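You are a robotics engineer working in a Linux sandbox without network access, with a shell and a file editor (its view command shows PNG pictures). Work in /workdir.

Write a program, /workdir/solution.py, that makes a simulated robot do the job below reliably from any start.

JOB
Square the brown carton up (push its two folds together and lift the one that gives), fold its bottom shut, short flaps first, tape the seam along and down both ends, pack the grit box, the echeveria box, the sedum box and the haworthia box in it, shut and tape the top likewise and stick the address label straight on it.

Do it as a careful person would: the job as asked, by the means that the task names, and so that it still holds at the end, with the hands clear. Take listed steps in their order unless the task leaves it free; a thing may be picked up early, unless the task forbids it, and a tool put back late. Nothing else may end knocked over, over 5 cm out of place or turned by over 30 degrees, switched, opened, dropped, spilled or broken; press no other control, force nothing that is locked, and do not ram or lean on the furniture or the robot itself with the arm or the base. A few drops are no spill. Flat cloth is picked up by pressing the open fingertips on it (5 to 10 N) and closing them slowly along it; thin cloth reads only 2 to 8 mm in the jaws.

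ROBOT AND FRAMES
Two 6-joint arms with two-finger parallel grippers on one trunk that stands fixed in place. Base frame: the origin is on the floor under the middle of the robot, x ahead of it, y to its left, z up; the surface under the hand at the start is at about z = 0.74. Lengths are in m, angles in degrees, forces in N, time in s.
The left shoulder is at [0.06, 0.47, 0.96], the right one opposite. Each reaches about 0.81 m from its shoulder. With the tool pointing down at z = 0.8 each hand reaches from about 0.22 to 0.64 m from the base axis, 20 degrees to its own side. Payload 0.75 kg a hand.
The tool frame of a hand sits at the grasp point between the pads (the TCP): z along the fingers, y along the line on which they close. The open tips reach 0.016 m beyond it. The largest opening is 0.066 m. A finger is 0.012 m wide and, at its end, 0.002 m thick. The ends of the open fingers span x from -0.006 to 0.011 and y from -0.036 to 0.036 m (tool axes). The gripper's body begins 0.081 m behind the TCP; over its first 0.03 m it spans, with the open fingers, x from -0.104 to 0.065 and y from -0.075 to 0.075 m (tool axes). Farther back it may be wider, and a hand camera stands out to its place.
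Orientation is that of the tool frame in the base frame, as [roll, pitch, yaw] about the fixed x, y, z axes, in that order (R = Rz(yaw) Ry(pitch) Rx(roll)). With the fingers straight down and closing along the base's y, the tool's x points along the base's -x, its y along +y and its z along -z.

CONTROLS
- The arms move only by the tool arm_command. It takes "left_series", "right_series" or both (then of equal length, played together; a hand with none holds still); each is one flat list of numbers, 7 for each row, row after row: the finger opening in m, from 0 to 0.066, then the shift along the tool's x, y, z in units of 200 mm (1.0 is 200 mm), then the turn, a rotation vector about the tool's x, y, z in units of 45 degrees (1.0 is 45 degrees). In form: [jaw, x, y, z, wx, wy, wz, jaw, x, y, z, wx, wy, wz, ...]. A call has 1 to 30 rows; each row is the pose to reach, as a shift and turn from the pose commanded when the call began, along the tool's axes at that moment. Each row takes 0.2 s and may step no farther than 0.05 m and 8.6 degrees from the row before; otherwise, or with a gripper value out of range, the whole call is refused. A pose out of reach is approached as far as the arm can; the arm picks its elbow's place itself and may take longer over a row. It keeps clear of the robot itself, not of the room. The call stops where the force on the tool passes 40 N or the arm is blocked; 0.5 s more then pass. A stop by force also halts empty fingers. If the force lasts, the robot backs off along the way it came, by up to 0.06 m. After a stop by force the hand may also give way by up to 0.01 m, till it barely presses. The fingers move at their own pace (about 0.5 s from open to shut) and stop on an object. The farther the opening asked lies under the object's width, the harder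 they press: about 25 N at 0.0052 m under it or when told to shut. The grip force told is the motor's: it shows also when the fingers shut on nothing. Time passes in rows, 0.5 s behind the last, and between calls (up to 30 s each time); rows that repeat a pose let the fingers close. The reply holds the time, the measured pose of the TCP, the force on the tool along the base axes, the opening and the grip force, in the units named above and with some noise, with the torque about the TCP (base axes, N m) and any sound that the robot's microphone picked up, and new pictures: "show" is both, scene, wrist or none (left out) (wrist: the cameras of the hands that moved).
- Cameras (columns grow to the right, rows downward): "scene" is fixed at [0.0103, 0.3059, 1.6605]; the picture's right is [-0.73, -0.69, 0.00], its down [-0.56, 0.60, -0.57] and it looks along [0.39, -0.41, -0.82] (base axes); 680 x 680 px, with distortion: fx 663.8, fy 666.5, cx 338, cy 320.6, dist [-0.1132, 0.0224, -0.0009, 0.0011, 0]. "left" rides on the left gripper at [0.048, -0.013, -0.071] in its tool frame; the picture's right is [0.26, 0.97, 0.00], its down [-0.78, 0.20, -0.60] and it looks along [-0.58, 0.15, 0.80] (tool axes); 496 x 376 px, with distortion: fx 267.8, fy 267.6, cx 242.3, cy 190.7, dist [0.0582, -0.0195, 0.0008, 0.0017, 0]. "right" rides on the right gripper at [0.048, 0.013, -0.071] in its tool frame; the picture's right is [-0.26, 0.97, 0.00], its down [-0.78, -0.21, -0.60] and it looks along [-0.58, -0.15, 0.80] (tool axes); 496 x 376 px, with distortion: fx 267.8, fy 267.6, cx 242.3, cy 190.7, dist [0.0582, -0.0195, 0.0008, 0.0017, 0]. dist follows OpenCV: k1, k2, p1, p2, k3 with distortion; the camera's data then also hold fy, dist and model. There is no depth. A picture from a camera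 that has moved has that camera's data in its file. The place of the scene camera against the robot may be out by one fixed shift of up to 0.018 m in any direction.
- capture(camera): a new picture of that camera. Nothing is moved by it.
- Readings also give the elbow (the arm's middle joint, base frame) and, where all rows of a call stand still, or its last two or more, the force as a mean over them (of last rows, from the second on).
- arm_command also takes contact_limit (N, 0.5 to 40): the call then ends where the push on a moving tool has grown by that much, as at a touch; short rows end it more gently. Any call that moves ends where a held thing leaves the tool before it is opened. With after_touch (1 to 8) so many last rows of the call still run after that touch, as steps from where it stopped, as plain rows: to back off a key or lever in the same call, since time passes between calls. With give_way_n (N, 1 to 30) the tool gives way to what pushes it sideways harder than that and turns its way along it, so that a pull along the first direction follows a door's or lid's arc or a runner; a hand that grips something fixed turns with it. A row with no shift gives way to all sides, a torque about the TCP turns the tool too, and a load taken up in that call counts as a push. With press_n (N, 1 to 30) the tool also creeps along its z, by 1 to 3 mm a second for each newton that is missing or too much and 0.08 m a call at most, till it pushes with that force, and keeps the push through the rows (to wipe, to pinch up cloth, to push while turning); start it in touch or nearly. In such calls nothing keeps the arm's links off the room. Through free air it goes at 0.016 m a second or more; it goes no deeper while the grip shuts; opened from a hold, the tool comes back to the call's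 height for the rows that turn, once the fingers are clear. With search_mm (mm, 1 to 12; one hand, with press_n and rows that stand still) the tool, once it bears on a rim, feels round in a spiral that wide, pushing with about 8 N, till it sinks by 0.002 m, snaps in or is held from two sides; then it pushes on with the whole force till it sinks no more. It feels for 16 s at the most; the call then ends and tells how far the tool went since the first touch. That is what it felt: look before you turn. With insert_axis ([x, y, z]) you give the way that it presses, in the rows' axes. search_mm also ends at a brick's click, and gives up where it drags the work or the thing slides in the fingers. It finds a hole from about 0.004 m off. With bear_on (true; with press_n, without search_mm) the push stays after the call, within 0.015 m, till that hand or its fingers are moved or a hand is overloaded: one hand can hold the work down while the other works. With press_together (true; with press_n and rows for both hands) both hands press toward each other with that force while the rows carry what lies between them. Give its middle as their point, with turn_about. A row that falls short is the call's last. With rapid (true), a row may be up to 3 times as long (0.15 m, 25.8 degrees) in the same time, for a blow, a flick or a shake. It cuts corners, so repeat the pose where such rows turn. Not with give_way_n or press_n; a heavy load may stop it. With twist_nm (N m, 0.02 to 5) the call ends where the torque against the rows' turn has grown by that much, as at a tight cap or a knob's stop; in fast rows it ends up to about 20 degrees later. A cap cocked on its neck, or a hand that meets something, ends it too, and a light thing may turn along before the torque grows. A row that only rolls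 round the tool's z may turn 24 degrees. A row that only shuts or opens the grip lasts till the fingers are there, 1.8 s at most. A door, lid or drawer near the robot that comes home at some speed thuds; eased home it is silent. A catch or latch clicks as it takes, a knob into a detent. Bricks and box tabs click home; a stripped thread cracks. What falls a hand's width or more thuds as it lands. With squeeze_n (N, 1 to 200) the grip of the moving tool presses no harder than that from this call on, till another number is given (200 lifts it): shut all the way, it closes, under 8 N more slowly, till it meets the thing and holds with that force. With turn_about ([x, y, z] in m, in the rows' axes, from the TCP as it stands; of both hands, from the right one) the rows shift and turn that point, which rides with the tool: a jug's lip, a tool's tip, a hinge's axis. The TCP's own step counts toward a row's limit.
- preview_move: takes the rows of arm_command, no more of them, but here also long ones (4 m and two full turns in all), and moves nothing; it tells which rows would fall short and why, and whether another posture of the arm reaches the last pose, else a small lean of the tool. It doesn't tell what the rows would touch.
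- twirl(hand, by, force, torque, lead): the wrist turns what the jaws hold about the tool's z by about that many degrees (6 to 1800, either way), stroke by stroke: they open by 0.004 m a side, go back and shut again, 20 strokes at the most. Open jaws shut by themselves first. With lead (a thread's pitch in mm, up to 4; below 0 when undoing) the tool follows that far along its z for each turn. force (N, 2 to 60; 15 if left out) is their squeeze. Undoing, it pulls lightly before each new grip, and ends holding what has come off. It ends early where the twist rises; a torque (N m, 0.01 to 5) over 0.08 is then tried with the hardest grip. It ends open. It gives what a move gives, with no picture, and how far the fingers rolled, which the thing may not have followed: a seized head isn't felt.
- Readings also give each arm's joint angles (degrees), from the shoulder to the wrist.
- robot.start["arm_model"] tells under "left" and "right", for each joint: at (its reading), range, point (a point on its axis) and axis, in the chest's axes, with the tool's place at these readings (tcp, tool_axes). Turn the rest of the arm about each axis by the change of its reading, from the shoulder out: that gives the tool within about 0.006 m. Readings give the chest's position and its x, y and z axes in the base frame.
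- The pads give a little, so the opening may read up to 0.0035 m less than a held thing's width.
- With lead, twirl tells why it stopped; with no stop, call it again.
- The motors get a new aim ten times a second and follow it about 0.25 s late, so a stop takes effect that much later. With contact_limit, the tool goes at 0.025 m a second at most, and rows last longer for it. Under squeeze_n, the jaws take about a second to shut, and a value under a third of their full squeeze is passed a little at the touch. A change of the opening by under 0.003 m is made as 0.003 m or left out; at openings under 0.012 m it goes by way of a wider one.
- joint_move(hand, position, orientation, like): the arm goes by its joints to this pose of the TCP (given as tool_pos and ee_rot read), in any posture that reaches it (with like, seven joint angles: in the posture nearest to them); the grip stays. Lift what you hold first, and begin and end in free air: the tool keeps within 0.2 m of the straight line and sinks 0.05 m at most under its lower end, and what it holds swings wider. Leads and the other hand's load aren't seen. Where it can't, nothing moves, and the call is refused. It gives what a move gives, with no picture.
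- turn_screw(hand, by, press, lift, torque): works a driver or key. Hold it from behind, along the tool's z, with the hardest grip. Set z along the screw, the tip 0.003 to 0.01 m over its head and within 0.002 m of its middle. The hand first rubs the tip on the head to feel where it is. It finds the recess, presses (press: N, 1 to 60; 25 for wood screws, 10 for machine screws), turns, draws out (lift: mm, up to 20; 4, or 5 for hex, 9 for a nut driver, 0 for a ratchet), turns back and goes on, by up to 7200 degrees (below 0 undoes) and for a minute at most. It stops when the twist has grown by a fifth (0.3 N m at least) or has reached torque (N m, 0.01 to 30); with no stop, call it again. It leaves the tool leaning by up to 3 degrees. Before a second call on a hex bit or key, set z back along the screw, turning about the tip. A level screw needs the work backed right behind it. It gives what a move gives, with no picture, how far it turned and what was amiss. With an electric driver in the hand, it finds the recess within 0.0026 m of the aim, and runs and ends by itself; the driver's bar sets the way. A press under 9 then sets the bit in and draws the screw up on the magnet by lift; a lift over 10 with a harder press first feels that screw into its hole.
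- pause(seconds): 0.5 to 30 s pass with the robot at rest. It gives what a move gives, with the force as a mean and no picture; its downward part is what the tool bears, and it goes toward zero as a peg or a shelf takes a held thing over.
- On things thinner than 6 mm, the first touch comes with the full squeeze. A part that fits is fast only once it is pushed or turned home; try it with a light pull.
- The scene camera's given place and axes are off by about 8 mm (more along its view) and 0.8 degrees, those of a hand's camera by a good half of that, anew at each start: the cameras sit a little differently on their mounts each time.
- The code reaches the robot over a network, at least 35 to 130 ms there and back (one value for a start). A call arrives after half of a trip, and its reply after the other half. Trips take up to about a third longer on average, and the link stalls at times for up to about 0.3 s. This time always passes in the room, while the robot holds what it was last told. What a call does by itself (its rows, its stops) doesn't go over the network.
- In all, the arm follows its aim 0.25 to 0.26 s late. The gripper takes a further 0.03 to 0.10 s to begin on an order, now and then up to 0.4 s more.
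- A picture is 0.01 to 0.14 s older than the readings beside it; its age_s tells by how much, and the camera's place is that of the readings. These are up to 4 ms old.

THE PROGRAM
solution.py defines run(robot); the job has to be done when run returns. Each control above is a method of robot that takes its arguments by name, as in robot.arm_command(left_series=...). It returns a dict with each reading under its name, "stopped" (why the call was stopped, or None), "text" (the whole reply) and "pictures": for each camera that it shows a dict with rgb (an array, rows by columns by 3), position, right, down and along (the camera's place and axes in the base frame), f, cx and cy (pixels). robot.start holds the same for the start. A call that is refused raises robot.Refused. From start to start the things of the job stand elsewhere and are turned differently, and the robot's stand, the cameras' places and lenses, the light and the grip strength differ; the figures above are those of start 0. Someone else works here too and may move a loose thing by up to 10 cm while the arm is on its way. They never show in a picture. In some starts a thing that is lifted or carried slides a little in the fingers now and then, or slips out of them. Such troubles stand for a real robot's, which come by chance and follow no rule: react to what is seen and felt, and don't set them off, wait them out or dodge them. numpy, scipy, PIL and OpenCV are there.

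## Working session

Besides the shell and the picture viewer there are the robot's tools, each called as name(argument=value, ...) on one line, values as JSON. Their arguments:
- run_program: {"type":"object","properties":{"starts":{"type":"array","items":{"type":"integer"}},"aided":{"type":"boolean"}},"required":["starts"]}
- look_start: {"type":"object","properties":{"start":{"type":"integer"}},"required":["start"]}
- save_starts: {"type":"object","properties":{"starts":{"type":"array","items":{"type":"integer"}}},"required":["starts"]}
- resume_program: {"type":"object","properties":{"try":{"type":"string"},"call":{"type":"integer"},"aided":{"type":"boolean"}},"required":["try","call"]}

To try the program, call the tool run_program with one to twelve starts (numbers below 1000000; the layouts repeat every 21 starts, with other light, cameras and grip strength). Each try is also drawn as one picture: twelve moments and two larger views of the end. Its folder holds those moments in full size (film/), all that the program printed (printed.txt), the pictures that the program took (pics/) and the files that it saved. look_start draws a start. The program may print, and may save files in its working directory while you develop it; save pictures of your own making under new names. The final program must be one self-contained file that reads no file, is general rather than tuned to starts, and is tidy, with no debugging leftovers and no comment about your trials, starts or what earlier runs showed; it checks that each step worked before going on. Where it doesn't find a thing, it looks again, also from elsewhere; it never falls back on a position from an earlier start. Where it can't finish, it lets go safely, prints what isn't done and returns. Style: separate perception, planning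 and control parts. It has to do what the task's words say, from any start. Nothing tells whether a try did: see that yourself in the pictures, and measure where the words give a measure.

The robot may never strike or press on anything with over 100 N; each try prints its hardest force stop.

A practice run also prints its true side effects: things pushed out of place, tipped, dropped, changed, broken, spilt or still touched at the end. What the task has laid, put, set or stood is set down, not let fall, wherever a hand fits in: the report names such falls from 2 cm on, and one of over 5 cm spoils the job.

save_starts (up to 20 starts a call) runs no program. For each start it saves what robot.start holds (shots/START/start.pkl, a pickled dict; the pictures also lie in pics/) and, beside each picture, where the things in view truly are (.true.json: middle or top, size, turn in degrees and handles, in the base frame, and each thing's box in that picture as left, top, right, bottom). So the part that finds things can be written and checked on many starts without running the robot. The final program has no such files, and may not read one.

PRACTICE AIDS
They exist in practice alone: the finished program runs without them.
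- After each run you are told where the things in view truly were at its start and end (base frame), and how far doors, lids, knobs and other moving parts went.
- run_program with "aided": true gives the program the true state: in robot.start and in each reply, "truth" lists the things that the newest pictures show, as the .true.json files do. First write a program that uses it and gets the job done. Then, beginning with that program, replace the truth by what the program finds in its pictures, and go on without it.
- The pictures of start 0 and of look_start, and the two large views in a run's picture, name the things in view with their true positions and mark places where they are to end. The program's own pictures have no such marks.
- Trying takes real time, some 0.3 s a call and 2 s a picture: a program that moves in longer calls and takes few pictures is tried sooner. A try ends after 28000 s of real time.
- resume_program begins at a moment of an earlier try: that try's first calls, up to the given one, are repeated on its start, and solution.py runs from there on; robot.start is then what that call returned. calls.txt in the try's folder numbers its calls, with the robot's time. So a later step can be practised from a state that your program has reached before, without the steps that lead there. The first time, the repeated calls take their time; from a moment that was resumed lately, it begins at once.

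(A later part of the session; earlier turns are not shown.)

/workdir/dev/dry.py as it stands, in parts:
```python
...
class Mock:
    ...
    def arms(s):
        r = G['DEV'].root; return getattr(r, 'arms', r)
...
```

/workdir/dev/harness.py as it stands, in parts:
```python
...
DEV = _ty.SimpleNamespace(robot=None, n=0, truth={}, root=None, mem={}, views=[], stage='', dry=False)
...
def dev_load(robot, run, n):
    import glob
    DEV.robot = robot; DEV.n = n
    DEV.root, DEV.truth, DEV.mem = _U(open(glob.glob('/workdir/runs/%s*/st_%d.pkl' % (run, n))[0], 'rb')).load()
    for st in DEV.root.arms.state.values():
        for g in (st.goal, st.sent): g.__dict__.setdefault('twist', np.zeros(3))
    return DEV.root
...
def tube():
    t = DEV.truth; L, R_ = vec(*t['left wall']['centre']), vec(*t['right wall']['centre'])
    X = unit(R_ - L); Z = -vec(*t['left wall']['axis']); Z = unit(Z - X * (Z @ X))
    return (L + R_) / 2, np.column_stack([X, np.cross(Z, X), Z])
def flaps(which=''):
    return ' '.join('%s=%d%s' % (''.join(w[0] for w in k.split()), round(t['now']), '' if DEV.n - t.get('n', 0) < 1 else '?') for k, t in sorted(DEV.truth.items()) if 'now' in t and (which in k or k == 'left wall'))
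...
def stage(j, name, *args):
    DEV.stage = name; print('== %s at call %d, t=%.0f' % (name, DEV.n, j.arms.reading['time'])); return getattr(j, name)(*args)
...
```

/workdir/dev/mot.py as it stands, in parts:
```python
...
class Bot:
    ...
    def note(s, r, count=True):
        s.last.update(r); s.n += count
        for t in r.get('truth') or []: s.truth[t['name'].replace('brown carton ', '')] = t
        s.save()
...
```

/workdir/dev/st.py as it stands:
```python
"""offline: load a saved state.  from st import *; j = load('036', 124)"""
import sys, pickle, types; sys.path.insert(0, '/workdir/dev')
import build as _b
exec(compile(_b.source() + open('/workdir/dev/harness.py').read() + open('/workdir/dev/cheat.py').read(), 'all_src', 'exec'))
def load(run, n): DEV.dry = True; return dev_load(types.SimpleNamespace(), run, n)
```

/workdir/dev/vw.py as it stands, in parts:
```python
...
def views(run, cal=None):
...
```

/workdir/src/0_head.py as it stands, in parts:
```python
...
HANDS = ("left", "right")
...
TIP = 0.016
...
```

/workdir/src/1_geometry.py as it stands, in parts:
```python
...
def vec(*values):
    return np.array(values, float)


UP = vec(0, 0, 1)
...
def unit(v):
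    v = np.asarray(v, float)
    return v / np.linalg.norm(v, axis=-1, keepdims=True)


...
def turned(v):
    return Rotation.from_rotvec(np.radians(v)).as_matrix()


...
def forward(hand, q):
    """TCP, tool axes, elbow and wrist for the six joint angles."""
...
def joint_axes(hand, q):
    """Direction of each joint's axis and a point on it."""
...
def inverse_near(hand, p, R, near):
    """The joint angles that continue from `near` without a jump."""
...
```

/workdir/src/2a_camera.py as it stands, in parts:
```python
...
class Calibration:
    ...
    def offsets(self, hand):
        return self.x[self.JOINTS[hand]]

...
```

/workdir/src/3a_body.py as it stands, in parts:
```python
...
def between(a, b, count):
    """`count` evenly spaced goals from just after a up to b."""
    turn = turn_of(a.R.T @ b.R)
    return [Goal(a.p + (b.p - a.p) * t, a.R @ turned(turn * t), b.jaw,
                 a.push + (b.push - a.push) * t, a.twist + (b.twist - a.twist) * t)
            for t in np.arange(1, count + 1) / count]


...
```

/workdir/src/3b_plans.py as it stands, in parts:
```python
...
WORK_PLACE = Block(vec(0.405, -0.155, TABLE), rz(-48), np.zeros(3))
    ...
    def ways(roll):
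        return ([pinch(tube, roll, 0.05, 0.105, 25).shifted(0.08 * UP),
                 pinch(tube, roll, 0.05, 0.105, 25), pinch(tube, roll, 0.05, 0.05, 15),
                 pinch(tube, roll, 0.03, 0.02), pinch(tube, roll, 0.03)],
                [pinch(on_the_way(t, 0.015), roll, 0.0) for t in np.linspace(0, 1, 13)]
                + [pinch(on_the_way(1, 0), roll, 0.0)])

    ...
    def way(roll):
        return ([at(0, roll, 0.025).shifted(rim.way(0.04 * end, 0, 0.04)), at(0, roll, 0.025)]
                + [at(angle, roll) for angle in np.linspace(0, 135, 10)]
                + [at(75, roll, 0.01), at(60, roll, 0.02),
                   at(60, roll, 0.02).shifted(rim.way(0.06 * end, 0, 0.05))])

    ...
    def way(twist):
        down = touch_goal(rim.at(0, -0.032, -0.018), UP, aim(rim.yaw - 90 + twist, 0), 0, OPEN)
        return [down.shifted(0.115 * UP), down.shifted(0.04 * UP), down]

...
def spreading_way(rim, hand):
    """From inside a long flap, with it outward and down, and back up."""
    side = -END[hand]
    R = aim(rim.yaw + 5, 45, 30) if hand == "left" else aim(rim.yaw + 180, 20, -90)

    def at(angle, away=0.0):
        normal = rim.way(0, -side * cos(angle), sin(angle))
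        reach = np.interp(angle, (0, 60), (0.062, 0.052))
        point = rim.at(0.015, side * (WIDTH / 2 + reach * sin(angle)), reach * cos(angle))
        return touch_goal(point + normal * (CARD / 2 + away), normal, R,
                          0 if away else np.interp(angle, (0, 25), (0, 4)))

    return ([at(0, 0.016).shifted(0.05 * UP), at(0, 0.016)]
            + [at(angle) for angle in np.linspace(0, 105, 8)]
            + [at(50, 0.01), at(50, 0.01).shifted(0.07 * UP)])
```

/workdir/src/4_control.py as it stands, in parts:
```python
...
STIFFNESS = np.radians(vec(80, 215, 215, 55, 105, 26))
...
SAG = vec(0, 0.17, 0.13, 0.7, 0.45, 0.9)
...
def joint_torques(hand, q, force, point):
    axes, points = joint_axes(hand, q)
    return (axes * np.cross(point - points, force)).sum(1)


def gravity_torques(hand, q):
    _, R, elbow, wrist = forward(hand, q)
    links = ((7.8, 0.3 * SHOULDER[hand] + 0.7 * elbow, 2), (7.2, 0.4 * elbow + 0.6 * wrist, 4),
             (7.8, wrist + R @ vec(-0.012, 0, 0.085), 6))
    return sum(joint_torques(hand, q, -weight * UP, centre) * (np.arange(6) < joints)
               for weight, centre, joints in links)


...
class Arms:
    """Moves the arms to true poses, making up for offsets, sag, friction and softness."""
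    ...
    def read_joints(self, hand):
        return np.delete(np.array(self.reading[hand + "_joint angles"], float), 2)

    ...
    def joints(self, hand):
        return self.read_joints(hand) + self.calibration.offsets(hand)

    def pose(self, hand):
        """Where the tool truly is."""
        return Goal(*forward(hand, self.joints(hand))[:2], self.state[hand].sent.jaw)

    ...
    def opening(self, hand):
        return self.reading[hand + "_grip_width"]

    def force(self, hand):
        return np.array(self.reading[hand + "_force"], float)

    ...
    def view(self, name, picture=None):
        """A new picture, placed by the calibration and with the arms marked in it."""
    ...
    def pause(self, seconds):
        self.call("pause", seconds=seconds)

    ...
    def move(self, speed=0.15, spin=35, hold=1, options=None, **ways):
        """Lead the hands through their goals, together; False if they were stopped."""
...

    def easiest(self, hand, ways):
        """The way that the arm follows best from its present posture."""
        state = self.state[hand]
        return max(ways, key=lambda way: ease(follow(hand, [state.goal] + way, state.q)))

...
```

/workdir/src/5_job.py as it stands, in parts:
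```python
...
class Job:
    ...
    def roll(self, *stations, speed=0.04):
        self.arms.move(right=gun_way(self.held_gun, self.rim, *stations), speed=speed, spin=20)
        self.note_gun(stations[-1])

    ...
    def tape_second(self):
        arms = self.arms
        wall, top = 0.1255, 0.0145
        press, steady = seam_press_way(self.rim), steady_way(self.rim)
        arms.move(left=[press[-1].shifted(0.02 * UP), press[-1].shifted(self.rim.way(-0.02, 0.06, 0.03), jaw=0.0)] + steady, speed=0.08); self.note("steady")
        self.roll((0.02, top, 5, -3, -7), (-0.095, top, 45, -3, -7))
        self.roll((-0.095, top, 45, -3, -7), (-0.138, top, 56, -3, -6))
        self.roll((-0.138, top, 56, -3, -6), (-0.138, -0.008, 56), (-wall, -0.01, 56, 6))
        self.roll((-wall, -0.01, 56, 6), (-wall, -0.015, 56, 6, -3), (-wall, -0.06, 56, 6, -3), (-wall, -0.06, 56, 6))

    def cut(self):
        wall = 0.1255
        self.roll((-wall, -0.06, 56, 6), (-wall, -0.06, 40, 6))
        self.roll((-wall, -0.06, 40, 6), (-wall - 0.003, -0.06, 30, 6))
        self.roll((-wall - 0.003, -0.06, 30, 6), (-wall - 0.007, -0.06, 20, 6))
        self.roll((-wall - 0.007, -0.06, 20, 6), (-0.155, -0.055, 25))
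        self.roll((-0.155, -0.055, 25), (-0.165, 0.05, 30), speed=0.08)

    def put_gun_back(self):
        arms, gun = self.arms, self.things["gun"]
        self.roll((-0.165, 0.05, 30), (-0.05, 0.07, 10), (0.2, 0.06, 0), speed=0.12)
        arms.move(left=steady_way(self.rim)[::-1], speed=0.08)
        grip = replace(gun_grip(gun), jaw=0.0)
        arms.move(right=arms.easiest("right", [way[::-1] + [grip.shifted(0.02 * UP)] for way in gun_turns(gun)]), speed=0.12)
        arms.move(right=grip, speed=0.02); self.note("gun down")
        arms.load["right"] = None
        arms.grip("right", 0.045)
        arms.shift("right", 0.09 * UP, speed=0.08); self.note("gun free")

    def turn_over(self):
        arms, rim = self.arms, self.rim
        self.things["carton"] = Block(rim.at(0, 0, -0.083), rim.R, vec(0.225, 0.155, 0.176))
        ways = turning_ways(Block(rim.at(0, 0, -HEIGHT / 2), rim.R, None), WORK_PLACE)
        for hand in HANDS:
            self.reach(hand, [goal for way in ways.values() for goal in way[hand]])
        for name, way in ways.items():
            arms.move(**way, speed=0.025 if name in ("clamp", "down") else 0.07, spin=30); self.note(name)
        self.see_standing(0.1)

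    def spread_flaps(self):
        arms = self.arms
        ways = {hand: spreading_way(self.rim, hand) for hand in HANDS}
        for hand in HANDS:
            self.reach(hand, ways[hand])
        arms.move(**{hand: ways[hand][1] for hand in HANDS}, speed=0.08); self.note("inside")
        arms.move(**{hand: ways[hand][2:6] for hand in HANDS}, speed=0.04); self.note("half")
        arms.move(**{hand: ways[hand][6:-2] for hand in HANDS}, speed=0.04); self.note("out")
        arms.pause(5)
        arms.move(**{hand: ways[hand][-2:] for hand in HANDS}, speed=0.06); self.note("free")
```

View /workdir/tmp/m.png

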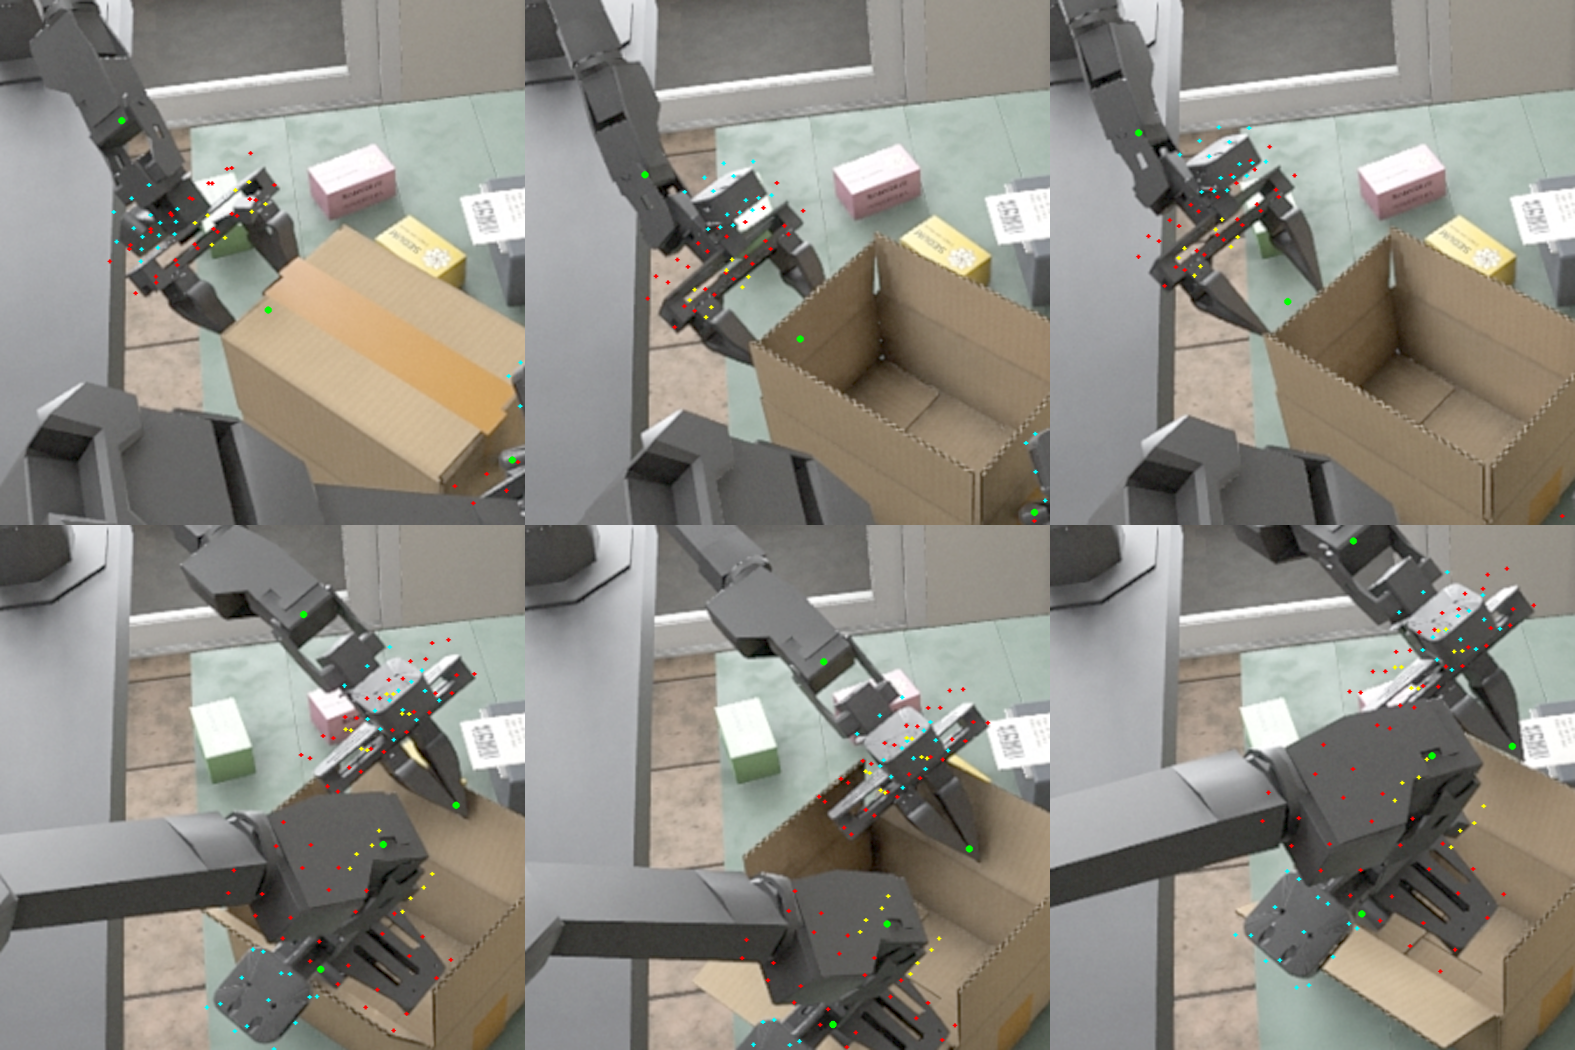

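```bash
cd /workdir; cat > tmp/k.py <<'E'
from vw import *
for n in (276,277,279,304):
    j=load('042',n); a=j.arms; h='left'; s=a.state[h]
    qa=a.joints(h); qc=inverse_near(h,s.sent.p,s.sent.R,a.read_joints(h))+a.calibration.offsets(h)
    tau=(qc-qa+SAG*gravity_torques(h,qa))*STIFFNESS
    print(n,'q',qa.round(1),'want',s.q.round(1),'tau exerted',tau.round(2),'F',a.force(h),'M',a.reading['left_moment'])
    p,R,e,w=forward(h,qa); ax,pt=joint_axes(h,qa)
    print('    tcp',p,'wrist',w,'elbow',e)
    for name,c in (('tip',p+R@vec(0,0,TIP)),('housing',p+R@vec(-.102,0,-.095)),('lens',p+R@vec(.06,0,-.09)),('wrist',w)):
        J=np.cross(ax,c-pt); f,res=np.linalg.lstsq(J,tau,rcond=None)[:2]; print('     ',name,c,f.round(1),np.sqrt(res).round(2))
E
./py tmp/k.py; sed -n '276,281p' runs/042_start13/calls.txt | cut -c1-200
```

```text
276 q [  68.9   32.9  108.9 -154.2   53.8  164. ] want [  68.6   32.3  108.9 -154.3   54.1  164.2] tau exerted [-1.77 -3.05 -0.43 -0.16  0.32  0.21] F [-4.9  1.3 -4.6] M [-0.03, -0.09, 0.02]
    tcp [ 0.3369 -0.0513  0.9408] wrist [0.2039 0.098  0.9436] elbow [0.137  0.2711 1.1793]
      tip [ 0.3476 -0.0633  0.9406] [-0.   5.4  4.7] [1.12]
      housing [0.2741 0.018  1.0442] [1.1 5.  4.8] [0.98]
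      lens [0.2769 0.0168 0.8821] [0.9 5.7 6.7] [0.65]
      wrist [0.2039 0.098  0.9436] [2.6 5.6 7.8] [0.42]
277 q [  70.3   37.6   98.3 -122.8   22.5  137. ] want [  69.8   40.1   98.9 -123.2   21.3  138. ] tau exerted [-1.72 10.32 -1.44 -0.67 -1.29  0.55] F [-12.9  20.2  21.1] M [0.26, -0.3, 0.26]
    tcp [ 0.3226 -0.0709  0.842 ] wrist [0.2085 0.0565 0.9458] elbow [0.1379 0.253  1.1611]
      tip [ 0.3317 -0.0811  0.8337] [ 16.8 -27.8 -23.4] [0.77]
      housing [ 0.3038 -0.0496  0.9785] [ 18.1 -30.7 -15.8] [2.37]
      lens [0.2504 0.0095 0.8374] [ 12.7 -23.4 -27.3] [1.77]
      wrist [0.2085 0.0565 0.9458] [ 13.9 -27.3 -24.5] [1.56]
279 q [  70.3   38.6   97.5 -125.4   23.6  139.5] want [  69.8   41.7   98.7 -125.8   22.   140.9] tau exerted [-1.72 12.4   0.49 -0.73 -1.94  0.72] F [-16.7  23.3  27.9] M [0.43, -0.53, 0.58]
    tcp [ 0.3251 -0.0751  0.8412] wrist [0.2094 0.0539 0.941 ] elbow [0.1391 0.2498 1.1571]
      tip [ 0.3344 -0.0855  0.8332] [ 15.8 -26.  -26.3] [1.1]
      housing [ 0.3043 -0.0515  0.977 ] [ 16.7 -28.1 -19.7] [2.35]
      lens [0.2529 0.0051 0.8341] [ 11.4 -20.5 -30.6] [2.13]
      wrist [0.2094 0.0539 0.941 ] [ 12.4 -23.  -29.2] [2.2]
304 q [ 56.8  53.6  53.6 -18.1  27.5  -4.5] want [ 52.8  54.6  54.5 -18.7  27.9  -4.6] tau exerted [-4.91  8.5   6.23 -0.44  0.87  0.05] F [-7.1 -1.4 12.5] M [0.04, 0.02, -0.05]
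    tcp [ 0.4718 -0.1056  0.8648] wrist [ 0.369  -0.0014  1.0012] elbow [0.2119 0.2383 1.0898]
      tip [ 0.48   -0.1139  0.8539] [  5.9   3.3 -12.3] [1.58]
      housing [ 0.4312 -0.1338  0.9952] [  0.6  12.  -12.2] [1.23]
      lens [ 0.4207 -0.013   0.8876] [  2.6  10.1 -13.6] [0.78]
      wrist [ 0.369  -0.0014  1.0012] [ -2.3  19.4 -16.3] [0.98]
276 418.3 s capture
277 421.3 s arm_command
278 421.4 s capture
279 422.8 s arm_command
280 422.9 s capture
281 424.8 s arm_command
```

```bash
cd /workdir; python3 - <<'E'
p='src/4_control.py'; s=open(p).read()
s=s.replace('''    def easiest(self, hand, ways):''','''    def give(self, hand, direction):
        """How far the fingertips yield for each newton along a direction."""
        state = self.state[hand]
        levers = joint_torques(hand, state.q, direction, state.goal.tip)
        return math.radians(levers @ (levers / STIFFNESS))

    def lag(self, hand):
        return self.goal(hand).tip - self.pose(hand).tip

    def lead(self, most, speed=0.05, **ways):
        """Go from goal to goal, pushing harder or less hard, by up to `most`, as the lag shows."""
        extra = dict.fromkeys(ways, 0.0)
        for goals in zip(*ways.values()):
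            pushing = {hand: unit(goal.push) for hand, goal in zip(ways, goals) if goal.push.any()}
            self.move(speed, hold=0, **{
                hand: replace(goal, push=goal.push + extra[hand] * pushing.get(hand, 0))
                for hand, goal in zip(ways, goals)})
            for hand, along in pushing.items():
                more = 0.7 * (self.lag(hand) @ along) / self.give(hand, along)
                extra[hand] = np.clip(extra[hand] + np.clip(more, -2, 3), -3, most)
            print('      lead', {h: (round(extra[h], 1), (self.lag(h) * 1000).round()) for h in ways})

    def easiest(self, hand, ways):''')
open(p,'w').write(s)
p='src/5_job.py'; s=open(p).read()
s=s.replace('''(-wall, -0.01, 56, 6))
        self.roll((-wall, -0.01, 56, 6), (-wall, -0.015, 56, 6, -3), (-wall, -0.06, 56, 6, -3), (-wall, -0.06, 56, 6))''','''(-wall, -0.002, 58, 9))
        self.roll((-wall, -0.002, 58, 9), (-wall, -0.01, 58, 9, -3), (-wall, -0.046, 58, 9, -3), (-wall, -0.046, 58, 9))''')
s=s.replace('(-0.138, -0.008, 56), (-wall','(-0.138, -0.002, 58), (-wall')
old=s[s.index('    def cut(self):'):s.index('    def put_gun_back')]
s=s.replace(old,'''    def cut(self):
        wall = 0.1255
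        self.roll((-wall, -0.046, 58, 9), (-wall, -0.044, 42, 6))
        self.roll((-wall, -0.044, 42, 6), (-wall - 0.003, -0.042, 32, 6))
        self.roll((-wall - 0.003, -0.042, 32, 6), (-wall - 0.007, -0.04, 20, 6))
        self.roll((-wall - 0.007, -0.04, 20, 6), (-0.155, -0.04, 25))
        self.roll((-0.155, -0.04, 25), (-0.165, 0.05, 30), speed=0.08)
        self.roll((-0.165, 0.05, 30), (-0.16, 0.08, 30), speed=0.08)
        self.roll((-0.16, 0.08, 30), (-0.15, 0.11, 30), speed=0.08)
        self.roll((-0.15, 0.11, 30), (-0.15, 0.14, 30), speed=0.08)

''')
s=s.replace('self.roll((-0.165, 0.05, 30), (-0.05, 0.07, 10), (0.2, 0.06, 0), speed=0.12)','self.roll((-0.15, 0.14, 30), (-0.05, 0.09, 10), (0.2, 0.06, 0), speed=0.12)')
s=s.replace('''        for name, way in ways.items():
''','''        for name, way in ways.items():
            if name == "lower":
                for pair in zip(between(arms.goal("left"), way["left"][0], 3) + way["left"][1:], between(arms.goal("right"), way["right"][0], 3) + way["right"][1:]):
                    arms.move(**dict(zip(HANDS, pair)), speed=0.07, spin=30); self.note(name); print('     tips', [((arms.pose(h).tip - tube()[0]) @ tube()[1] * 1000).round() for h in HANDS])
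                continue
''')
old=s[s.index('        arms.move(**{hand: ways[hand][2:6]'):s.index('        arms.pause(5)')]
s=s.replace(old,'''        arms.lead(6, **{hand: ways[hand][2:-2] for hand in HANDS}); self.note("out")
''')
open(p,'w').write(s)
p='src/3b_plans.py'; s=open(p).read()
s=s.replace('np.interp(angle, (0, 25), (0, 4)))','np.interp(angle, (0, 24), (0, 6)))').replace('for angle in np.linspace(0, 105, 8)]','for angle in np.linspace(0, 105, 10)]')
open(p,'w').write(s)
E
cat > tmp/e.py <<'E'
def trial(robot):
    j = dev_load(robot, '042', 227)
    stage(j, 'tape_second')
    if not DEV.dry: assert j.arms.opening('right') < 0.024
    stage(j, 'cut')
    stage(j, 'put_gun_back')
    DEV.mem['which'] = 'top'
    stage(j, 'turn_over')
    stage(j, 'spread_flaps')
E
./go 4
```

```text
      lead {'left': (np.float64(-1.4), array([-0., -1., -2.])), 'right': (np.float64(-2.9), array([-0.,  1.,  1.]))}
      lead {'left': (np.float64(-1.6), array([ 6.,  4., -1.])), 'right': (np.float64(-2.6), array([-1.,  1., -0.]))}
end at call 327 real 1 s
dry run ok, calls up to 327
```

resume_program(try="042_start13", call=227, aided=true)

```text
start 13: the program ran to its end; ended at 474 s after 101 calls; force stops 0; side effects: none; picture: runs/043_start13/film.png
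truly, at the start (base frame, m): brown carton middle [0.43, -0.155, 0.742], turned -90.0 degrees; grit box middle [0.615, -0.047, 0.756], turned 151.0 degrees; brown carton inside top [0.388, -0.155, 0.818], turned -90.0 degrees; echeveria box middle [0.28, 0.183, 0.76], turned 100.0 degrees; sedum box middle [0.469, 0.041, 0.76], turned 115.0 degrees; haworthia box middle [0.427, 0.211, 0.76], turned -160.0 degrees; address label middle [0.578, 0.07, 0.815], turned -90.0 degrees; brown carton left bottom flap middle [0.348, -0.12, 0.748], turned to 0.0 degrees (shut 90.0, open 0.0); brown carton front bottom flap middle [0.344, -0.155, 0.742], turned to 0.0 degrees (shut 90.0, open 0.0); brown carton left wall middle [0.43, -0.12, 0.748], turned to 2.0 degrees (shut 90.0, open 0.0); brown carton left top flap middle [0.512, -0.12, 0.748], turned to 0.0 degrees (shut 90.0, open 0.0); brown carton back bottom flap middle [0.344, -0.305, 0.751], turned to 0.0 degrees (shut 90.0, open 0.0); brown carton front top flap middle [0.516, -0.155, 0.742], turned to 0.0 degrees (shut 90.0, open 0.0); brown carton back wall middle [0.43, -0.305, 0.751], turned to 178.0 degrees (shut 90.0, open 0.0); brown carton right bottom flap middle [0.347, -0.34, 0.744], turned to -0.0 degrees (shut 90.0, open 0.0); brown carton right wall middle [0.43, -0.34, 0.744], turned to 2.0 degrees (shut 90.0, open 0.0)
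truly, at the end (base frame, m): brown carton middle [0.473, 0.016, 0.79], turned -65.0 degrees; grit box middle [0.615, -0.047, 0.756], turned 151.0 degrees; echeveria box middle [0.28, 0.183, 0.76], turned 100.0 degrees; sedum box middle [0.482, 0.076, 0.76], turned 124.0 degrees; haworthia box middle [0.427, 0.211, 0.76], turned -160.0 degrees; address label middle [0.578, 0.07, 0.815], turned -90.0 degrees; brown carton front top flap middle [0.503, 0.03, 0.856], turned to -61.9 degrees (shut 90.0, open 0.0); brown carton back top flap middle [0.3, -0.059, 0.855], turned to -63.9 degrees (shut 90.0, open 0.0); brown carton right top flap middle [0.449, -0.114, 0.872], turned to 1.1 degrees (shut 90.0, open 0.0); brown carton left top flap middle [0.368, 0.055, 0.848], turned to 68.3 degrees (shut 90.0, open 0.0); brown carton back wall middle [0.331, -0.044, 0.79], turned to 87.8 degrees (shut 90.0, open 0.0); label feeder middle [0.611, 0.07, 0.777], turned -90.0 degrees; brown carton right wall middle [0.449, -0.115, 0.79], turned to 92.2 degrees (shut 90.0, open 0.0); brown carton front bottom flap middle [0.438, 0.0, 0.742], turned to 90.2 degrees (shut 90.0, open 0.0); brown carton left wall middle [0.354, 0.087, 0.79], turned to 92.2 degrees (shut 90.0, open 0.0); brown carton back bottom flap middle [0.366, -0.028, 0.742], turned to 90.2 degrees (shut 90.0, open 0.0)
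truly, parts that move: brown carton left bottom flap turns from 90 (shut) to 0 (open) degrees: 0 at the start, 0 to 90 on the way, 89.9 at the end; brown carton front bottom flap turns from 90 (shut) to 0 (open) degrees: 0 at the start, 0 to 90.3 on the way, 90.2 at the end; brown carton left wall turns from 90 (shut) to 0 (open) degrees: 2 at the start, 2 to 92.3 on the way, 92.2 at the end; brown carton left top flap turns from 90 (shut) to 0 (open) degrees: 0 at the start, 0 to 120.2 on the way, 68.3 at the end; brown carton back bottom flap turns from 90 (shut) to 0 (open) degrees: 0 at the start, 0 to 90.3 on the way, 90.2 at the end; brown carton front top flap turns from 90 (shut) to 0 (open) degrees: 0 at the start, -106.3 to 2.8 on the way, -61.9 at the end; brown carton back wall turns from 90 (shut) to 0 (open) degrees: 178 at the start, 87.7 to 178 on the way, 87.8 at the end; brown carton right bottom flap turns from 90 (shut) to 0 (open) degrees: -0 at the start, -0 to 90 on the way, 89.9 at the end
 tips [array([-101.,    1.,  104.]), array([108.,  -9., 100.])]
288 lower L e[ 3 -1  8] F[-6  8  4] R e[-5  9  1] F[ 5 -4  2] [ 0.41 -0.14  0.79] yaw -45 Z[-0.  0.  1.] btf=0 ftf=0 ltf=17 lw=92 rtf=12
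     tips [array([-103.,   -7.,   80.]), array([111., -17.,  73.])]
290 lower L e[15 -9 27] F[ 1 -1  8] R e[-13  17  -1] F[-4 -1  2] [ 0.395 -0.126  0.807] yaw -46 Z[-0.11  0.12  0.99] btf=0 ftf=0 ltf=120 lw=92 rtf=1
     tips [array([-64.,  -5.,  31.]), array([117., -13., -27.])]
292 down L e[ 17 -12  39] F[-1  2 16] R e[-12  16   0] F[-3 -1  3] [ 0.396 -0.128  0.803] yaw -46 Z[-0.08  0.1   0.99] btf=0 ftf=0 ltf=117 lw=92 rtf=1
294 leave L e[ 1 -1  1] F[ 2 -4 -2] R e[ 0  1 -1] F[-1  1 -3] [ 0.357 -0.085  0.79 ] yaw -45 Z[-0.  0.  1.] btf=0 ftf=0 ltf=92 lw=92 rtf=1
303 standing L e[-1  0 -2] F[-1  0 -2] R e[ 0 -1  0] F[0 0 2] [ 0.398 -0.016  0.79 ] yaw -64 Z[-0.  0.  1.] btf=0 ftf=-1 ltf=68 lw=92 rtf=1
== spread_flaps at call 303, t=441
314 inside L e[0 0 3] F[ 0 -1  2] R e[-3  4  2] F[0 1 2] [ 0.398 -0.016  0.79 ] yaw -64 Z[-0.  0.  1.] btf=0 ftf=-1 ltf=68 lw=92 rtf=1
      lead {'left': (0.0, array([ 1.,  0., -2.])), 'right': (0.0, array([-3.,  0.,  2.]))}
      lead {'left': (np.float64(0.3), array([ 1.,  1., -4.])), 'right': (np.float64(0.6), array([-2.,  1., -0.]))}
      lead {'left': (np.float64(0.3), array([-3.,  0., -6.])), 'right': (np.float64(1.0), array([-1.,  2., -2.]))}
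      lead {'left': (np.float64(0.6), array([-2.,  1., -4.])), 'right': (np.float64(1.5), array([-4.,  2.,  1.]))}
      lead {'left': (np.float64(1.3), array([ 3.,  3., -2.])), 'right': (np.float64(1.3), array([-1.,  2.,  1.]))}
      lead {'left': (np.float64(1.8), array([6., 5., 2.])), 'right': (np.float64(0.5), array([1., 2., 2.]))}
      lead {'left': (np.float64(1.0), array([1., 1., 4.])), 'right': (np.float64(1.0), array([-1.,  2., -2.]))}
      lead {'left': (np.float64(0.2), array([3., 2., 4.])), 'right': (np.float64(1.7), array([-2.,  1., -1.]))}
      lead {'left': (np.float64(-0.1), array([3., 2., 1.])), 'right': (np.float64(2.3), array([-7., -1., -1.]))}
      lead {'left': (np.float64(-0.3), array([1., 2., 0.])), 'right': (np.float64(0.9), array([-7.,  1.,  0.]))}
325 out L e[-1 -2  0] F[0 0 8] R e[ 7 -1  0] F[3 3 9] [ 0.4   -0.016  0.79 ] yaw -64 Z[-0.  0.  1.] btf=-108 ftf=-106 ltf=68 lw=92? rtf=1
328 free L e[ 0  1 -3] F[ 0  0 -4] R e[-1  0 -2] F[-1  0 -3] [ 0.401 -0.014  0.79 ] yaw -65 Z[-0.  0.  1.] btf=-64 ftf=-62 ltf=68 lw=92 rtf=1
end at call 328 real 177 s
```

```bash
cd /workdir; head -48 runs/043_start13/printed.txt | sed 's/carton \[.*//; s/btf.*//' | cut -c1-150
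```

```text
== tape_second at call 227, t=335
229 steady L e[0 0 2] F[ 0 -2 19] R e[-2  2  6] F[0 0 5] [ 0.412 -0.16   0.864] yaw -47 Z[-0.  0. -1.] bbf=90 fbf=90 lbf=90 lw=92 rbf=90
   call 230 {'heard': 'rip, rip, rip'}
   call 231 {'heard': 'rip, rip'}
232 aim [-95.  14.] 45 fk [-103   -3   11] true [-93  -2  15] k 46 F [ 4 -3  2] w 0.0220 
234 aim [-138.   14.] 56 fk [-154   -7   -1] true [-151   -8   -2] k 53 F [ 6 -5 -5] w 0.0216 
   call 235 {'heard': 'rip'}
236 aim [-126.   -2.] 58 fk [-116    0   -3] true [-125    9  -17] k 53 F [-9  2 -6] w 0.0230 
   call 237 {'heard': 'rip'}
238 aim [-126.  -46.] 58 fk [-115   -2  -46] true [-125    5  -60] k 52 F [-5 -3 -3] w 0.0230 
== cut at call 238, t=356
   call 239 {'heard': 'snap'}
240 aim [-126.  -44.] 42 fk [-115    0  -44] true [-128    5  -55] k 37 F [-8  5 -3] w 0.0230 
242 aim [-128.  -42.] 32 fk [-118    3  -38] true [-132   10  -48] k 27 F [-8  4 -2] w 0.0230 
244 aim [-132.  -40.] 20 fk [-124    5  -33] true [-138   10  -40] k 16 F [-9  5  1] w 0.0230 
246 aim [-155.  -40.] 25 fk [-155   -2  -39] true [-168    5  -47] k 19 F [ 4 -4 -5] w 0.0227 
248 aim [-165.   50.] 30 fk [-163   -1   51] true [-175    7   42] k 24 F [ 4 -5 -7] w 0.0227 
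250 aim [-160.   80.] 30 fk [-159   -1   83] true [-172    6   73] k 24 F [ 5 -6 -8] w 0.0227 
252 aim [-150.  110.] 30 fk [-149   -1  112] true [-164    6  103] k 24 F [ 3 -3 -8] w 0.0227 
254 aim [-150.  140.] 30 fk [-149   -1  141] true [-163    7  132] k 24 F [  5  -7 -11] w 0.0227 
== put_gun_back at call 254, t=371
256 aim [200.  60.] 0 fk [202  -1  59] true [190  11  56] k -4 F [-5 -5 -6] w 0.0223 
261 gun down L e[1 0 1] F[ 4 -1 -2] R e[ 3 -2  5] F[-2  1  2] [ 0.415 -0.158  0.864] yaw -47 Z[-0.  0. -1.] bbf=90 fbf=90 lbf=90 lw=92 rbf=90
264 gun free L e[1 0 2] F[ 2 -2 -3] R e[-2 -1 -2] F[ 1 -1 -1] [ 0.415 -0.158  0.864] yaw -47 Z[-0.  0. -1.] bbf=90 fbf=90 lbf=90 lw=92 rbf=90
== turn_over at call 264, t=395
275 near L e[0 0 3] F[-2  6  1] R e[ 0  0 -2] F[ 6  1 -2] [ 0.415 -0.158  0.864] yaw -47 Z[-0.  0. -1.] 
277 clamp L e[0 2 0] F[-9 14  1] R e[ 1 -2 -2] F[13 -7 -2] [ 0.414 -0.156  0.864] yaw -48 Z[-0.  0. -1.] 
279 lift L e[0 0 3] F[-5  4  1] R e[ 1 -4 -5] F[ 5 -7 -4] [ 0.426 -0.145  0.944] yaw -50 Z[ 0.03  0.05 -1.  ] 
282 roll L e[-2 -1 -6] F[-5  3 -4] R e[ 1 -3 -1] F[ 8 -7 -4] [ 0.428 -0.143  0.936] yaw -45 Z[-0.05 -0.05  1.  ] 
284 lower L e[-3  1 -4] F[-8  8 -4] R e[2 0 0] F[ 7 -7  1] [ 0.421 -0.144  0.91 ] yaw -45 Z[-0.05 -0.04  1.  ] 
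     tips [array([-113.,   -0.,    6.]), array([118.,  -8.,   5.])]
286 lower L e[3 0 4] F[-1  2 -3] R e[-8 12  1] F[ 4 -2  2] [ 0.411 -0.14   0.79 ] yaw -45 Z[-0.  0.  1.] 
     tips [array([-101.,    1.,  104.]), array([108.,  -9., 100.])]
288 lower L e[ 3 -1  8] F[-6  8  4] R e[-5  9  1] F[ 5 -4  2] [ 0.41 -0.14  0.79] yaw -45 Z[-0.  0.  1.] 
     tips [array([-103.,   -7.,   80.]), array([111., -17.,  73.])]
290 lower L e[15 -9 27] F[ 1 -1  8] R e[-13  17  -1] F[-4 -1  2] [ 0.395 -0.126  0.807] yaw -46 Z[-0.11  0.12  0.99] 
     tips [array([-64.,  -5.,  31.]), array([117., -13., -27.])]
292 down L e[ 17 -12  39] F[-1  2 16] R e[-12  16   0] F[-3 -1  3] [ 0.396 -0.128  0.803] yaw -46 Z[-0.08  0.1   0.99] 
294 leave L e[ 1 -1  1] F[ 2 -4 -2] R e[ 0  1 -1] F[-1  1 -3] [ 0.357 -0.085  0.79 ] yaw -45 Z[-0.  0.  1.] 
303 standing L e[-1  0 -2] F[-1  0 -2] R e[ 0 -1  0] F[0 0 2] [ 0.398 -0.016  0.79 ] yaw -64 Z[-0.  0.  1.] 
== spread_flaps at call 303, t=441
314 inside L e[0 0 3] F[ 0 -1  2] R e[-3  4  2] F[0 1 2] [ 0.398 -0.016  0.79 ] yaw -64 Z[-0.  0.  1.] 
      lead {'left': (0.0, array([ 1.,  0., -2.])), 'right': (0.0, array([-3.,  0.,  2.]))}
      lead {'left': (np.float64(0.3), array([ 1.,  1., -4.])), 'right': (np.float64(0.6), array([-2.,  1., -0.]))}
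      lead {'left': (np.float64(0.3), array([-3.,  0., -6.])), 'right': (np.float64(1.0), array([-1.,  2., -2.]))}
      lead {'left': (np.float64(0.6), array([-2.,  1., -4.])), 'right': (np.float64(1.5), array([-4.,  2.,  1.]))}
      lead {'left': (np.float64(1.3), array([ 3.,  3., -2.])), 'right': (np.float64(1.3), array([-1.,  2.,  1.]))}
      lead {'left': (np.float64(1.8), array([6., 5., 2.])), 'right': (np.float64(0.5), array([1., 2., 2.]))}
```

```bash
cd /workdir
cat > tmp/e.py <<'E'
def trial(robot):
    j = dev_load(robot, '043', 284); a = j.arms
    def show(tag):
        a.view('scene')
        if DEV.dry: return False
        t = [((a.pose(h).tip - tube()[0]) @ tube()[1] * 1000).round() for h in HANDS]
        print(DEV.n, tag, t, tube()[0].round(3), tube()[1][:, 2].round(2), [a.force(h).round() for h in HANDS], a.opening('left'), flaps('top')); return abs(t[0][2]) > 40
    a.pause(6)
    if show('paused'): return
    for k in range(2):
        a.move(**{h: replace(a.goal(h), p=a.goal(h).p - 0.02 * UP) for h in HANDS}, speed=0.07)
        if show('down'): return
    for k in range(8):
        g = a.goal('left'); R = turned(WORK_PLACE.R[:, 1] * 3) @ g.R
        a.move(left=replace(g, R=R, p=g.tip - R[:, 2] * TIP), right=a.goal('right'))
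        if show('lean %.0f' % math.degrees(math.asin(-R[2, 2]))): return
E
./go 2
```

```text
end at call 306 real 0 s
dry run ok, calls up to 306
```

resume_program(try="043_start13", call=284, aided=true)

```text
start 13: the program ran to its end; ended at 435 s after 10 calls; force stops 0; side effects: plant carton left top is still touched; plant carton right top is still touched; picture: runs/044_start13/film.png
truly, at the start (base frame, m): brown carton middle [0.43, -0.155, 0.742], turned -90.0 degrees; grit box middle [0.615, -0.047, 0.756], turned 151.0 degrees; brown carton inside top [0.388, -0.155, 0.818], turned -90.0 degrees; echeveria box middle [0.28, 0.183, 0.76], turned 100.0 degrees; sedum box middle [0.469, 0.041, 0.76], turned 115.0 degrees; haworthia box middle [0.427, 0.211, 0.76], turned -160.0 degrees; address label middle [0.578, 0.07, 0.815], turned -90.0 degrees; brown carton left bottom flap middle [0.348, -0.12, 0.748], turned to 0.0 degrees (shut 90.0, open 0.0); brown carton front bottom flap middle [0.344, -0.155, 0.742], turned to 0.0 degrees (shut 90.0, open 0.0); brown carton left wall middle [0.43, -0.12, 0.748], turned to 2.0 degrees (shut 90.0, open 0.0); brown carton left top flap middle [0.512, -0.12, 0.748], turned to 0.0 degrees (shut 90.0, open 0.0); brown carton back bottom flap middle [0.344, -0.305, 0.751], turned to 0.0 degrees (shut 90.0, open 0.0); brown carton front top flap middle [0.516, -0.155, 0.742], turned to 0.0 degrees (shut 90.0, open 0.0); brown carton back wall middle [0.43, -0.305, 0.751], turned to 178.0 degrees (shut 90.0, open 0.0); brown carton right bottom flap middle [0.347, -0.34, 0.744], turned to -0.0 degrees (shut 90.0, open 0.0); brown carton right wall middle [0.43, -0.34, 0.744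], turned to 2.0 degrees (shut 90.0, open 0.0)
truly, at the end (base frame, m): brown carton middle [0.484, -0.077, 0.79], turned -45.0 degrees; grit box middle [0.615, -0.047, 0.756], turned 151.0 degrees; echeveria box middle [0.28, 0.183, 0.76], turned 100.0 degrees; sedum box middle [0.482, 0.076, 0.76], turned 124.0 degrees; haworthia box middle [0.427, 0.211, 0.76], turned -160.0 degrees; address label middle [0.578, 0.07, 0.815], turned -90.0 degrees; brown carton left top flap middle [0.354, -0.057, 0.871], turned to 13.3 degrees (shut 90.0, open 0.0); brown carton right top flap middle [0.503, -0.203, 0.872], turned to 10.0 degrees (shut 90.0, open 0.0); brown carton right wall middle [0.507, -0.208, 0.79], turned to 92.4 degrees (shut 90.0, open 0.0); brown carton left wall middle [0.348, -0.051, 0.79], turned to 92.4 degrees (shut 90.0, open 0.0); brown carton back top flap middle [0.372, -0.182, 0.876], turned to 0.5 degrees (shut 90.0, open 0.0); brown carton left bottom flap middle [0.374, -0.079, 0.746], turned to 89.9 degrees (shut 90.0, open 0.0); brown carton front top flap middle [0.484, -0.077, 0.876], turned to 0.1 degrees (shut 90.0, open 0.0); brown carton back wall middle [0.371, -0.182, 0.79], turned to 87.6 degrees (shut 90.0, open 0.0); brown carton back bottom flap middle [0.398, -0.155, 0.742], turned to 90.2 degrees (shut 90.0, open 0.0); brown carton front bottom flap middle [0.457, -0.104, 0.742], turned to 90.2 degrees (shut 90.0, open 0.0)
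truly, parts that move: brown carton left bottom flap turns from 90 (shut) to 0 (open) degrees: 0 at the start, 0 to 90 on the way, 89.9 at the end; brown carton front bottom flap turns from 90 (shut) to 0 (open) degrees: 0 at the start, 0 to 90.3 on the way, 90.2 at the end; brown carton left wall turns from 90 (shut) to 0 (open) degrees: 2 at the start, 2 to 92.4 on the way, 92.4 at the end; brown carton left top flap turns from 90 (shut) to 0 (open) degrees: 0 at the start, 0 to 13.3 on the way, 13.3 at the end; brown carton back bottom flap turns from 90 (shut) to 0 (open) degrees: 0 at the start, 0 to 90.3 on the way, 90.2 at the end; brown carton front top flap turns from 90 (shut) to 0 (open) degrees: 0 at the start, 0 to 2.8 on the way, 0.1 at the end; brown carton back wall turns from 90 (shut) to 0 (open) degrees: 178 at the start, 87.6 to 178 on the way, 87.6 at the end; brown carton right bottom flap turns from 90 (shut) to 0 (open) degrees: -0 at the start, -0 to 90 on the way, 89.9 at the end
286 paused [array([-112.,    0.,    6.]), array([118.,  -8.,   6.])] [ 0.421 -0.145  0.911] [-0.04 -0.05  1.  ] [array([-7.,  6., -3.]), array([ 6., -7.,  1.])] 0.0659 btf=1 ftf=0 ltf=4 lw=92 rtf=0
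288 down [array([-113.,    0.,    6.]), array([117.,  -8.,   6.])] [ 0.42  -0.147  0.894] [-0.02 -0.06  1.  ] [array([-7., 10.,  1.]), array([ 5., -7.,  0.])] 0.0659 btf=1 ftf=0 ltf=4 lw=92 rtf=0
290 down [array([-112.,   -1.,    5.]), array([118.,  -8.,   6.])] [ 0.42  -0.146  0.872] [-0.03 -0.07  1.  ] [array([-8., 10.,  3.]), array([ 7., -6.,  1.])] 0.0659 btf=1 ftf=0 ltf=4 lw=92 rtf=0
292 lean 15 [array([-113.,   -0.,    5.]), array([117.,  -7.,   5.])] [ 0.42  -0.146  0.868] [-0.05 -0.05  1.  ] [array([-6.,  7., -3.]), array([ 7., -7.,  1.])] 0.0659 btf=1 ftf=0 ltf=4 lw=92 rtf=0
294 lean 18 [array([-103.,  -13.,   90.]), array([114., -24.,  84.])] [ 0.428 -0.13   0.79 ] [-0.  0.  1.] [array([-3.,  3., -2.]), array([ 4., -2.,  1.])] 0.0659 btf=0 ftf=0 ltf=13 lw=92 rtf=10
end at call 294 real 18 s
```

```bash
cd /workdir; cat > tmp/e.py <<'E'
def trial(robot):
    j = dev_load(robot, '044', 292); a = j.arms
    def show(tag):
        a.view('left'); a.view('scene')
        if DEV.dry: return False
        t = [((a.pose(h).tip - tube()[0]) @ tube()[1] * 1000).round(1) for h in HANDS]
        print(DEV.n, tag, t, tube()[0].round(3), tube()[1][:, 2].round(2), [a.force(h).round() for h in HANDS], a.joints('left').round(1), 'true lean %.1f' % math.degrees(math.asin(-a.pose('left').R[2, 2]))); return abs(t[0][2]) > 40
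    for k in range(12):
        g = a.goal('left'); R = turned(WORK_PLACE.R[:, 1] * (0.5 if k < 7 else 3)) @ g.R
        a.move(left=replace(g, R=R, p=g.tip - R[:, 2] * TIP), right=a.goal('right'))
        if show('lean %.1f' % math.degrees(math.asin(-R[2, 2]))): return
E
./go 2
```

```text
end at call 328 real 0 s
dry run ok, calls up to 328
```

resume_program(try="044_start13", call=292, aided=true)

```text
start 13: the program ran to its end; ended at 440 s after 15 calls; force stops 0; side effects: plant carton left top is still touched; plant carton right top is still touched; picture: runs/045_start13/film.png
truly, at the start (base frame, m): brown carton middle [0.43, -0.155, 0.742], turned -90.0 degrees; grit box middle [0.615, -0.047, 0.756], turned 151.0 degrees; brown carton inside top [0.388, -0.155, 0.818], turned -90.0 degrees; echeveria box middle [0.28, 0.183, 0.76], turned 100.0 degrees; sedum box middle [0.469, 0.041, 0.76], turned 115.0 degrees; haworthia box middle [0.427, 0.211, 0.76], turned -160.0 degrees; address label middle [0.578, 0.07, 0.815], turned -90.0 degrees; brown carton left bottom flap middle [0.348, -0.12, 0.748], turned to 0.0 degrees (shut 90.0, open 0.0); brown carton front bottom flap middle [0.344, -0.155, 0.742], turned to 0.0 degrees (shut 90.0, open 0.0); brown carton left wall middle [0.43, -0.12, 0.748], turned to 2.0 degrees (shut 90.0, open 0.0); brown carton left top flap middle [0.512, -0.12, 0.748], turned to 0.0 degrees (shut 90.0, open 0.0); brown carton back bottom flap middle [0.344, -0.305, 0.751], turned to 0.0 degrees (shut 90.0, open 0.0); brown carton front top flap middle [0.516, -0.155, 0.742], turned to 0.0 degrees (shut 90.0, open 0.0); brown carton back wall middle [0.43, -0.305, 0.751], turned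 to 178.0 degrees (shut 90.0, open 0.0); brown carton right bottom flap middle [0.347, -0.34, 0.744], turned to -0.0 degrees (shut 90.0, open 0.0); brown carton right wall middle [0.43, -0.34, 0.744], turned to 2.0 degrees (shut 90.0, open 0.0)
truly, at the end (base frame, m): brown carton middle [0.465, -0.094, 0.79], turned -45.0 degrees; grit box middle [0.615, -0.047, 0.756], turned 151.0 degrees; echeveria box middle [0.28, 0.183, 0.76], turned 100.0 degrees; sedum box middle [0.482, 0.076, 0.76], turned 124.0 degrees; haworthia box middle [0.427, 0.211, 0.76], turned -160.0 degrees; address label middle [0.578, 0.07, 0.815], turned -90.0 degrees; brown carton right top flap middle [0.484, -0.22, 0.872], turned to 10.4 degrees (shut 90.0, open 0.0); brown carton left top flap middle [0.336, -0.074, 0.872], turned to 13.2 degrees (shut 90.0, open 0.0); brown carton right wall middle [0.488, -0.225, 0.79], turned to 92.3 degrees (shut 90.0, open 0.0); brown carton left wall middle [0.33, -0.068, 0.79], turned to 92.3 degrees (shut 90.0, open 0.0); brown carton front top flap middle [0.465, -0.094, 0.876], turned to 0.1 degrees (shut 90.0, open 0.0); brown carton left bottom flap middle [0.356, -0.096, 0.746], turned to 89.9 degrees (shut 90.0, open 0.0); brown carton back top flap middle [0.353, -0.198, 0.876], turned to 0.6 degrees (shut 90.0, open 0.0); brown carton back wall middle [0.353, -0.199, 0.79], turned to 87.7 degrees (shut 90.0, open 0.0); brown carton front bottom flap middle [0.438, -0.121, 0.742], turned to 90.2 degrees (shut 90.0, open 0.0); label feeder middle [0.611, 0.07, 0.777], turned -90.0 degrees
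truly, parts that move: brown carton left bottom flap turns from 90 (shut) to 0 (open) degrees: 0 at the start, 0 to 90 on the way, 89.9 at the end; brown carton front bottom flap turns from 90 (shut) to 0 (open) degrees: 0 at the start, 0 to 90.2 on the way, 90.2 at the end; brown carton left wall turns from 90 (shut) to 0 (open) degrees: 2 at the start, 2 to 92.3 on the way, 92.3 at the end; brown carton left top flap turns from 90 (shut) to 0 (open) degrees: 0 at the start, 0 to 13.2 on the way, 13.2 at the end; brown carton back bottom flap turns from 90 (shut) to 0 (open) degrees: 0 at the start, 0 to 90.3 on the way, 90.2 at the end; brown carton front top flap turns from 90 (shut) to 0 (open) degrees: 0 at the start, 0 to 0.1 on the way, 0.1 at the end; brown carton back wall turns from 90 (shut) to 0 (open) degrees: 178 at the start, 87.7 to 178 on the way, 87.7 at the end; brown carton right bottom flap turns from 90 (shut) to 0 (open) degrees: -0 at the start, -0 to 90 on the way, 89.9 at the end
295 lean 15.2 [array([-112.4,   -0.5,    5.6]), array([117.8,  -7.6,   6.3])] [ 0.42  -0.146  0.868] [-0.05 -0.04  1.  ] [array([-7.,  9., -3.]), array([ 7., -8.,  0.])] [  69.6   35.5  106.8 -147.4   40.2  160.1] true lean 15.7
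298 lean 15.7 [array([-112.6,    0.2,    3.9]), array([118. ,  -7.6,   5.5])] [ 0.42  -0.146  0.868] [-0.05 -0.05  1.  ] [array([-6.,  6., -5.]), array([ 6., -7.,  0.])] [  69.6   35.5  106.8 -147.    40.1  159.5] true lean 15.9
301 lean 16.2 [array([-112.7,   -0.4,    5.8]), array([117.7,  -7.5,   5.5])] [ 0.42  -0.146  0.868] [-0.05 -0.05  1.  ] [array([-7.,  6., -4.]), array([ 6., -6.,  1.])] [  69.5   35.   106.7 -146.6   39.   159. ] true lean 16.5
304 lean 16.7 [array([-112.8,   -1.4,    5.8]), array([117.4,  -8. ,   5. ])] [ 0.42  -0.146  0.868] [-0.04 -0.05  1.  ] [array([-7.,  7., -4.]), array([ 6., -7.,  0.])] [  69.5   34.8  106.6 -146.4   38.2  158.8] true lean 17.0
307 lean 17.2 [array([-101.6,   13.5,   89.3]), array([110.7,   2.1,  83.6])] [ 0.409 -0.147  0.79 ] [-0.  0.  1.] [array([-3.,  4., -4.]), array([ 4., -2.,  1.])] [  69.    34.3  106.  -144.9   37.2  157.4] true lean 17.2
end at call 307 real 13 s
```

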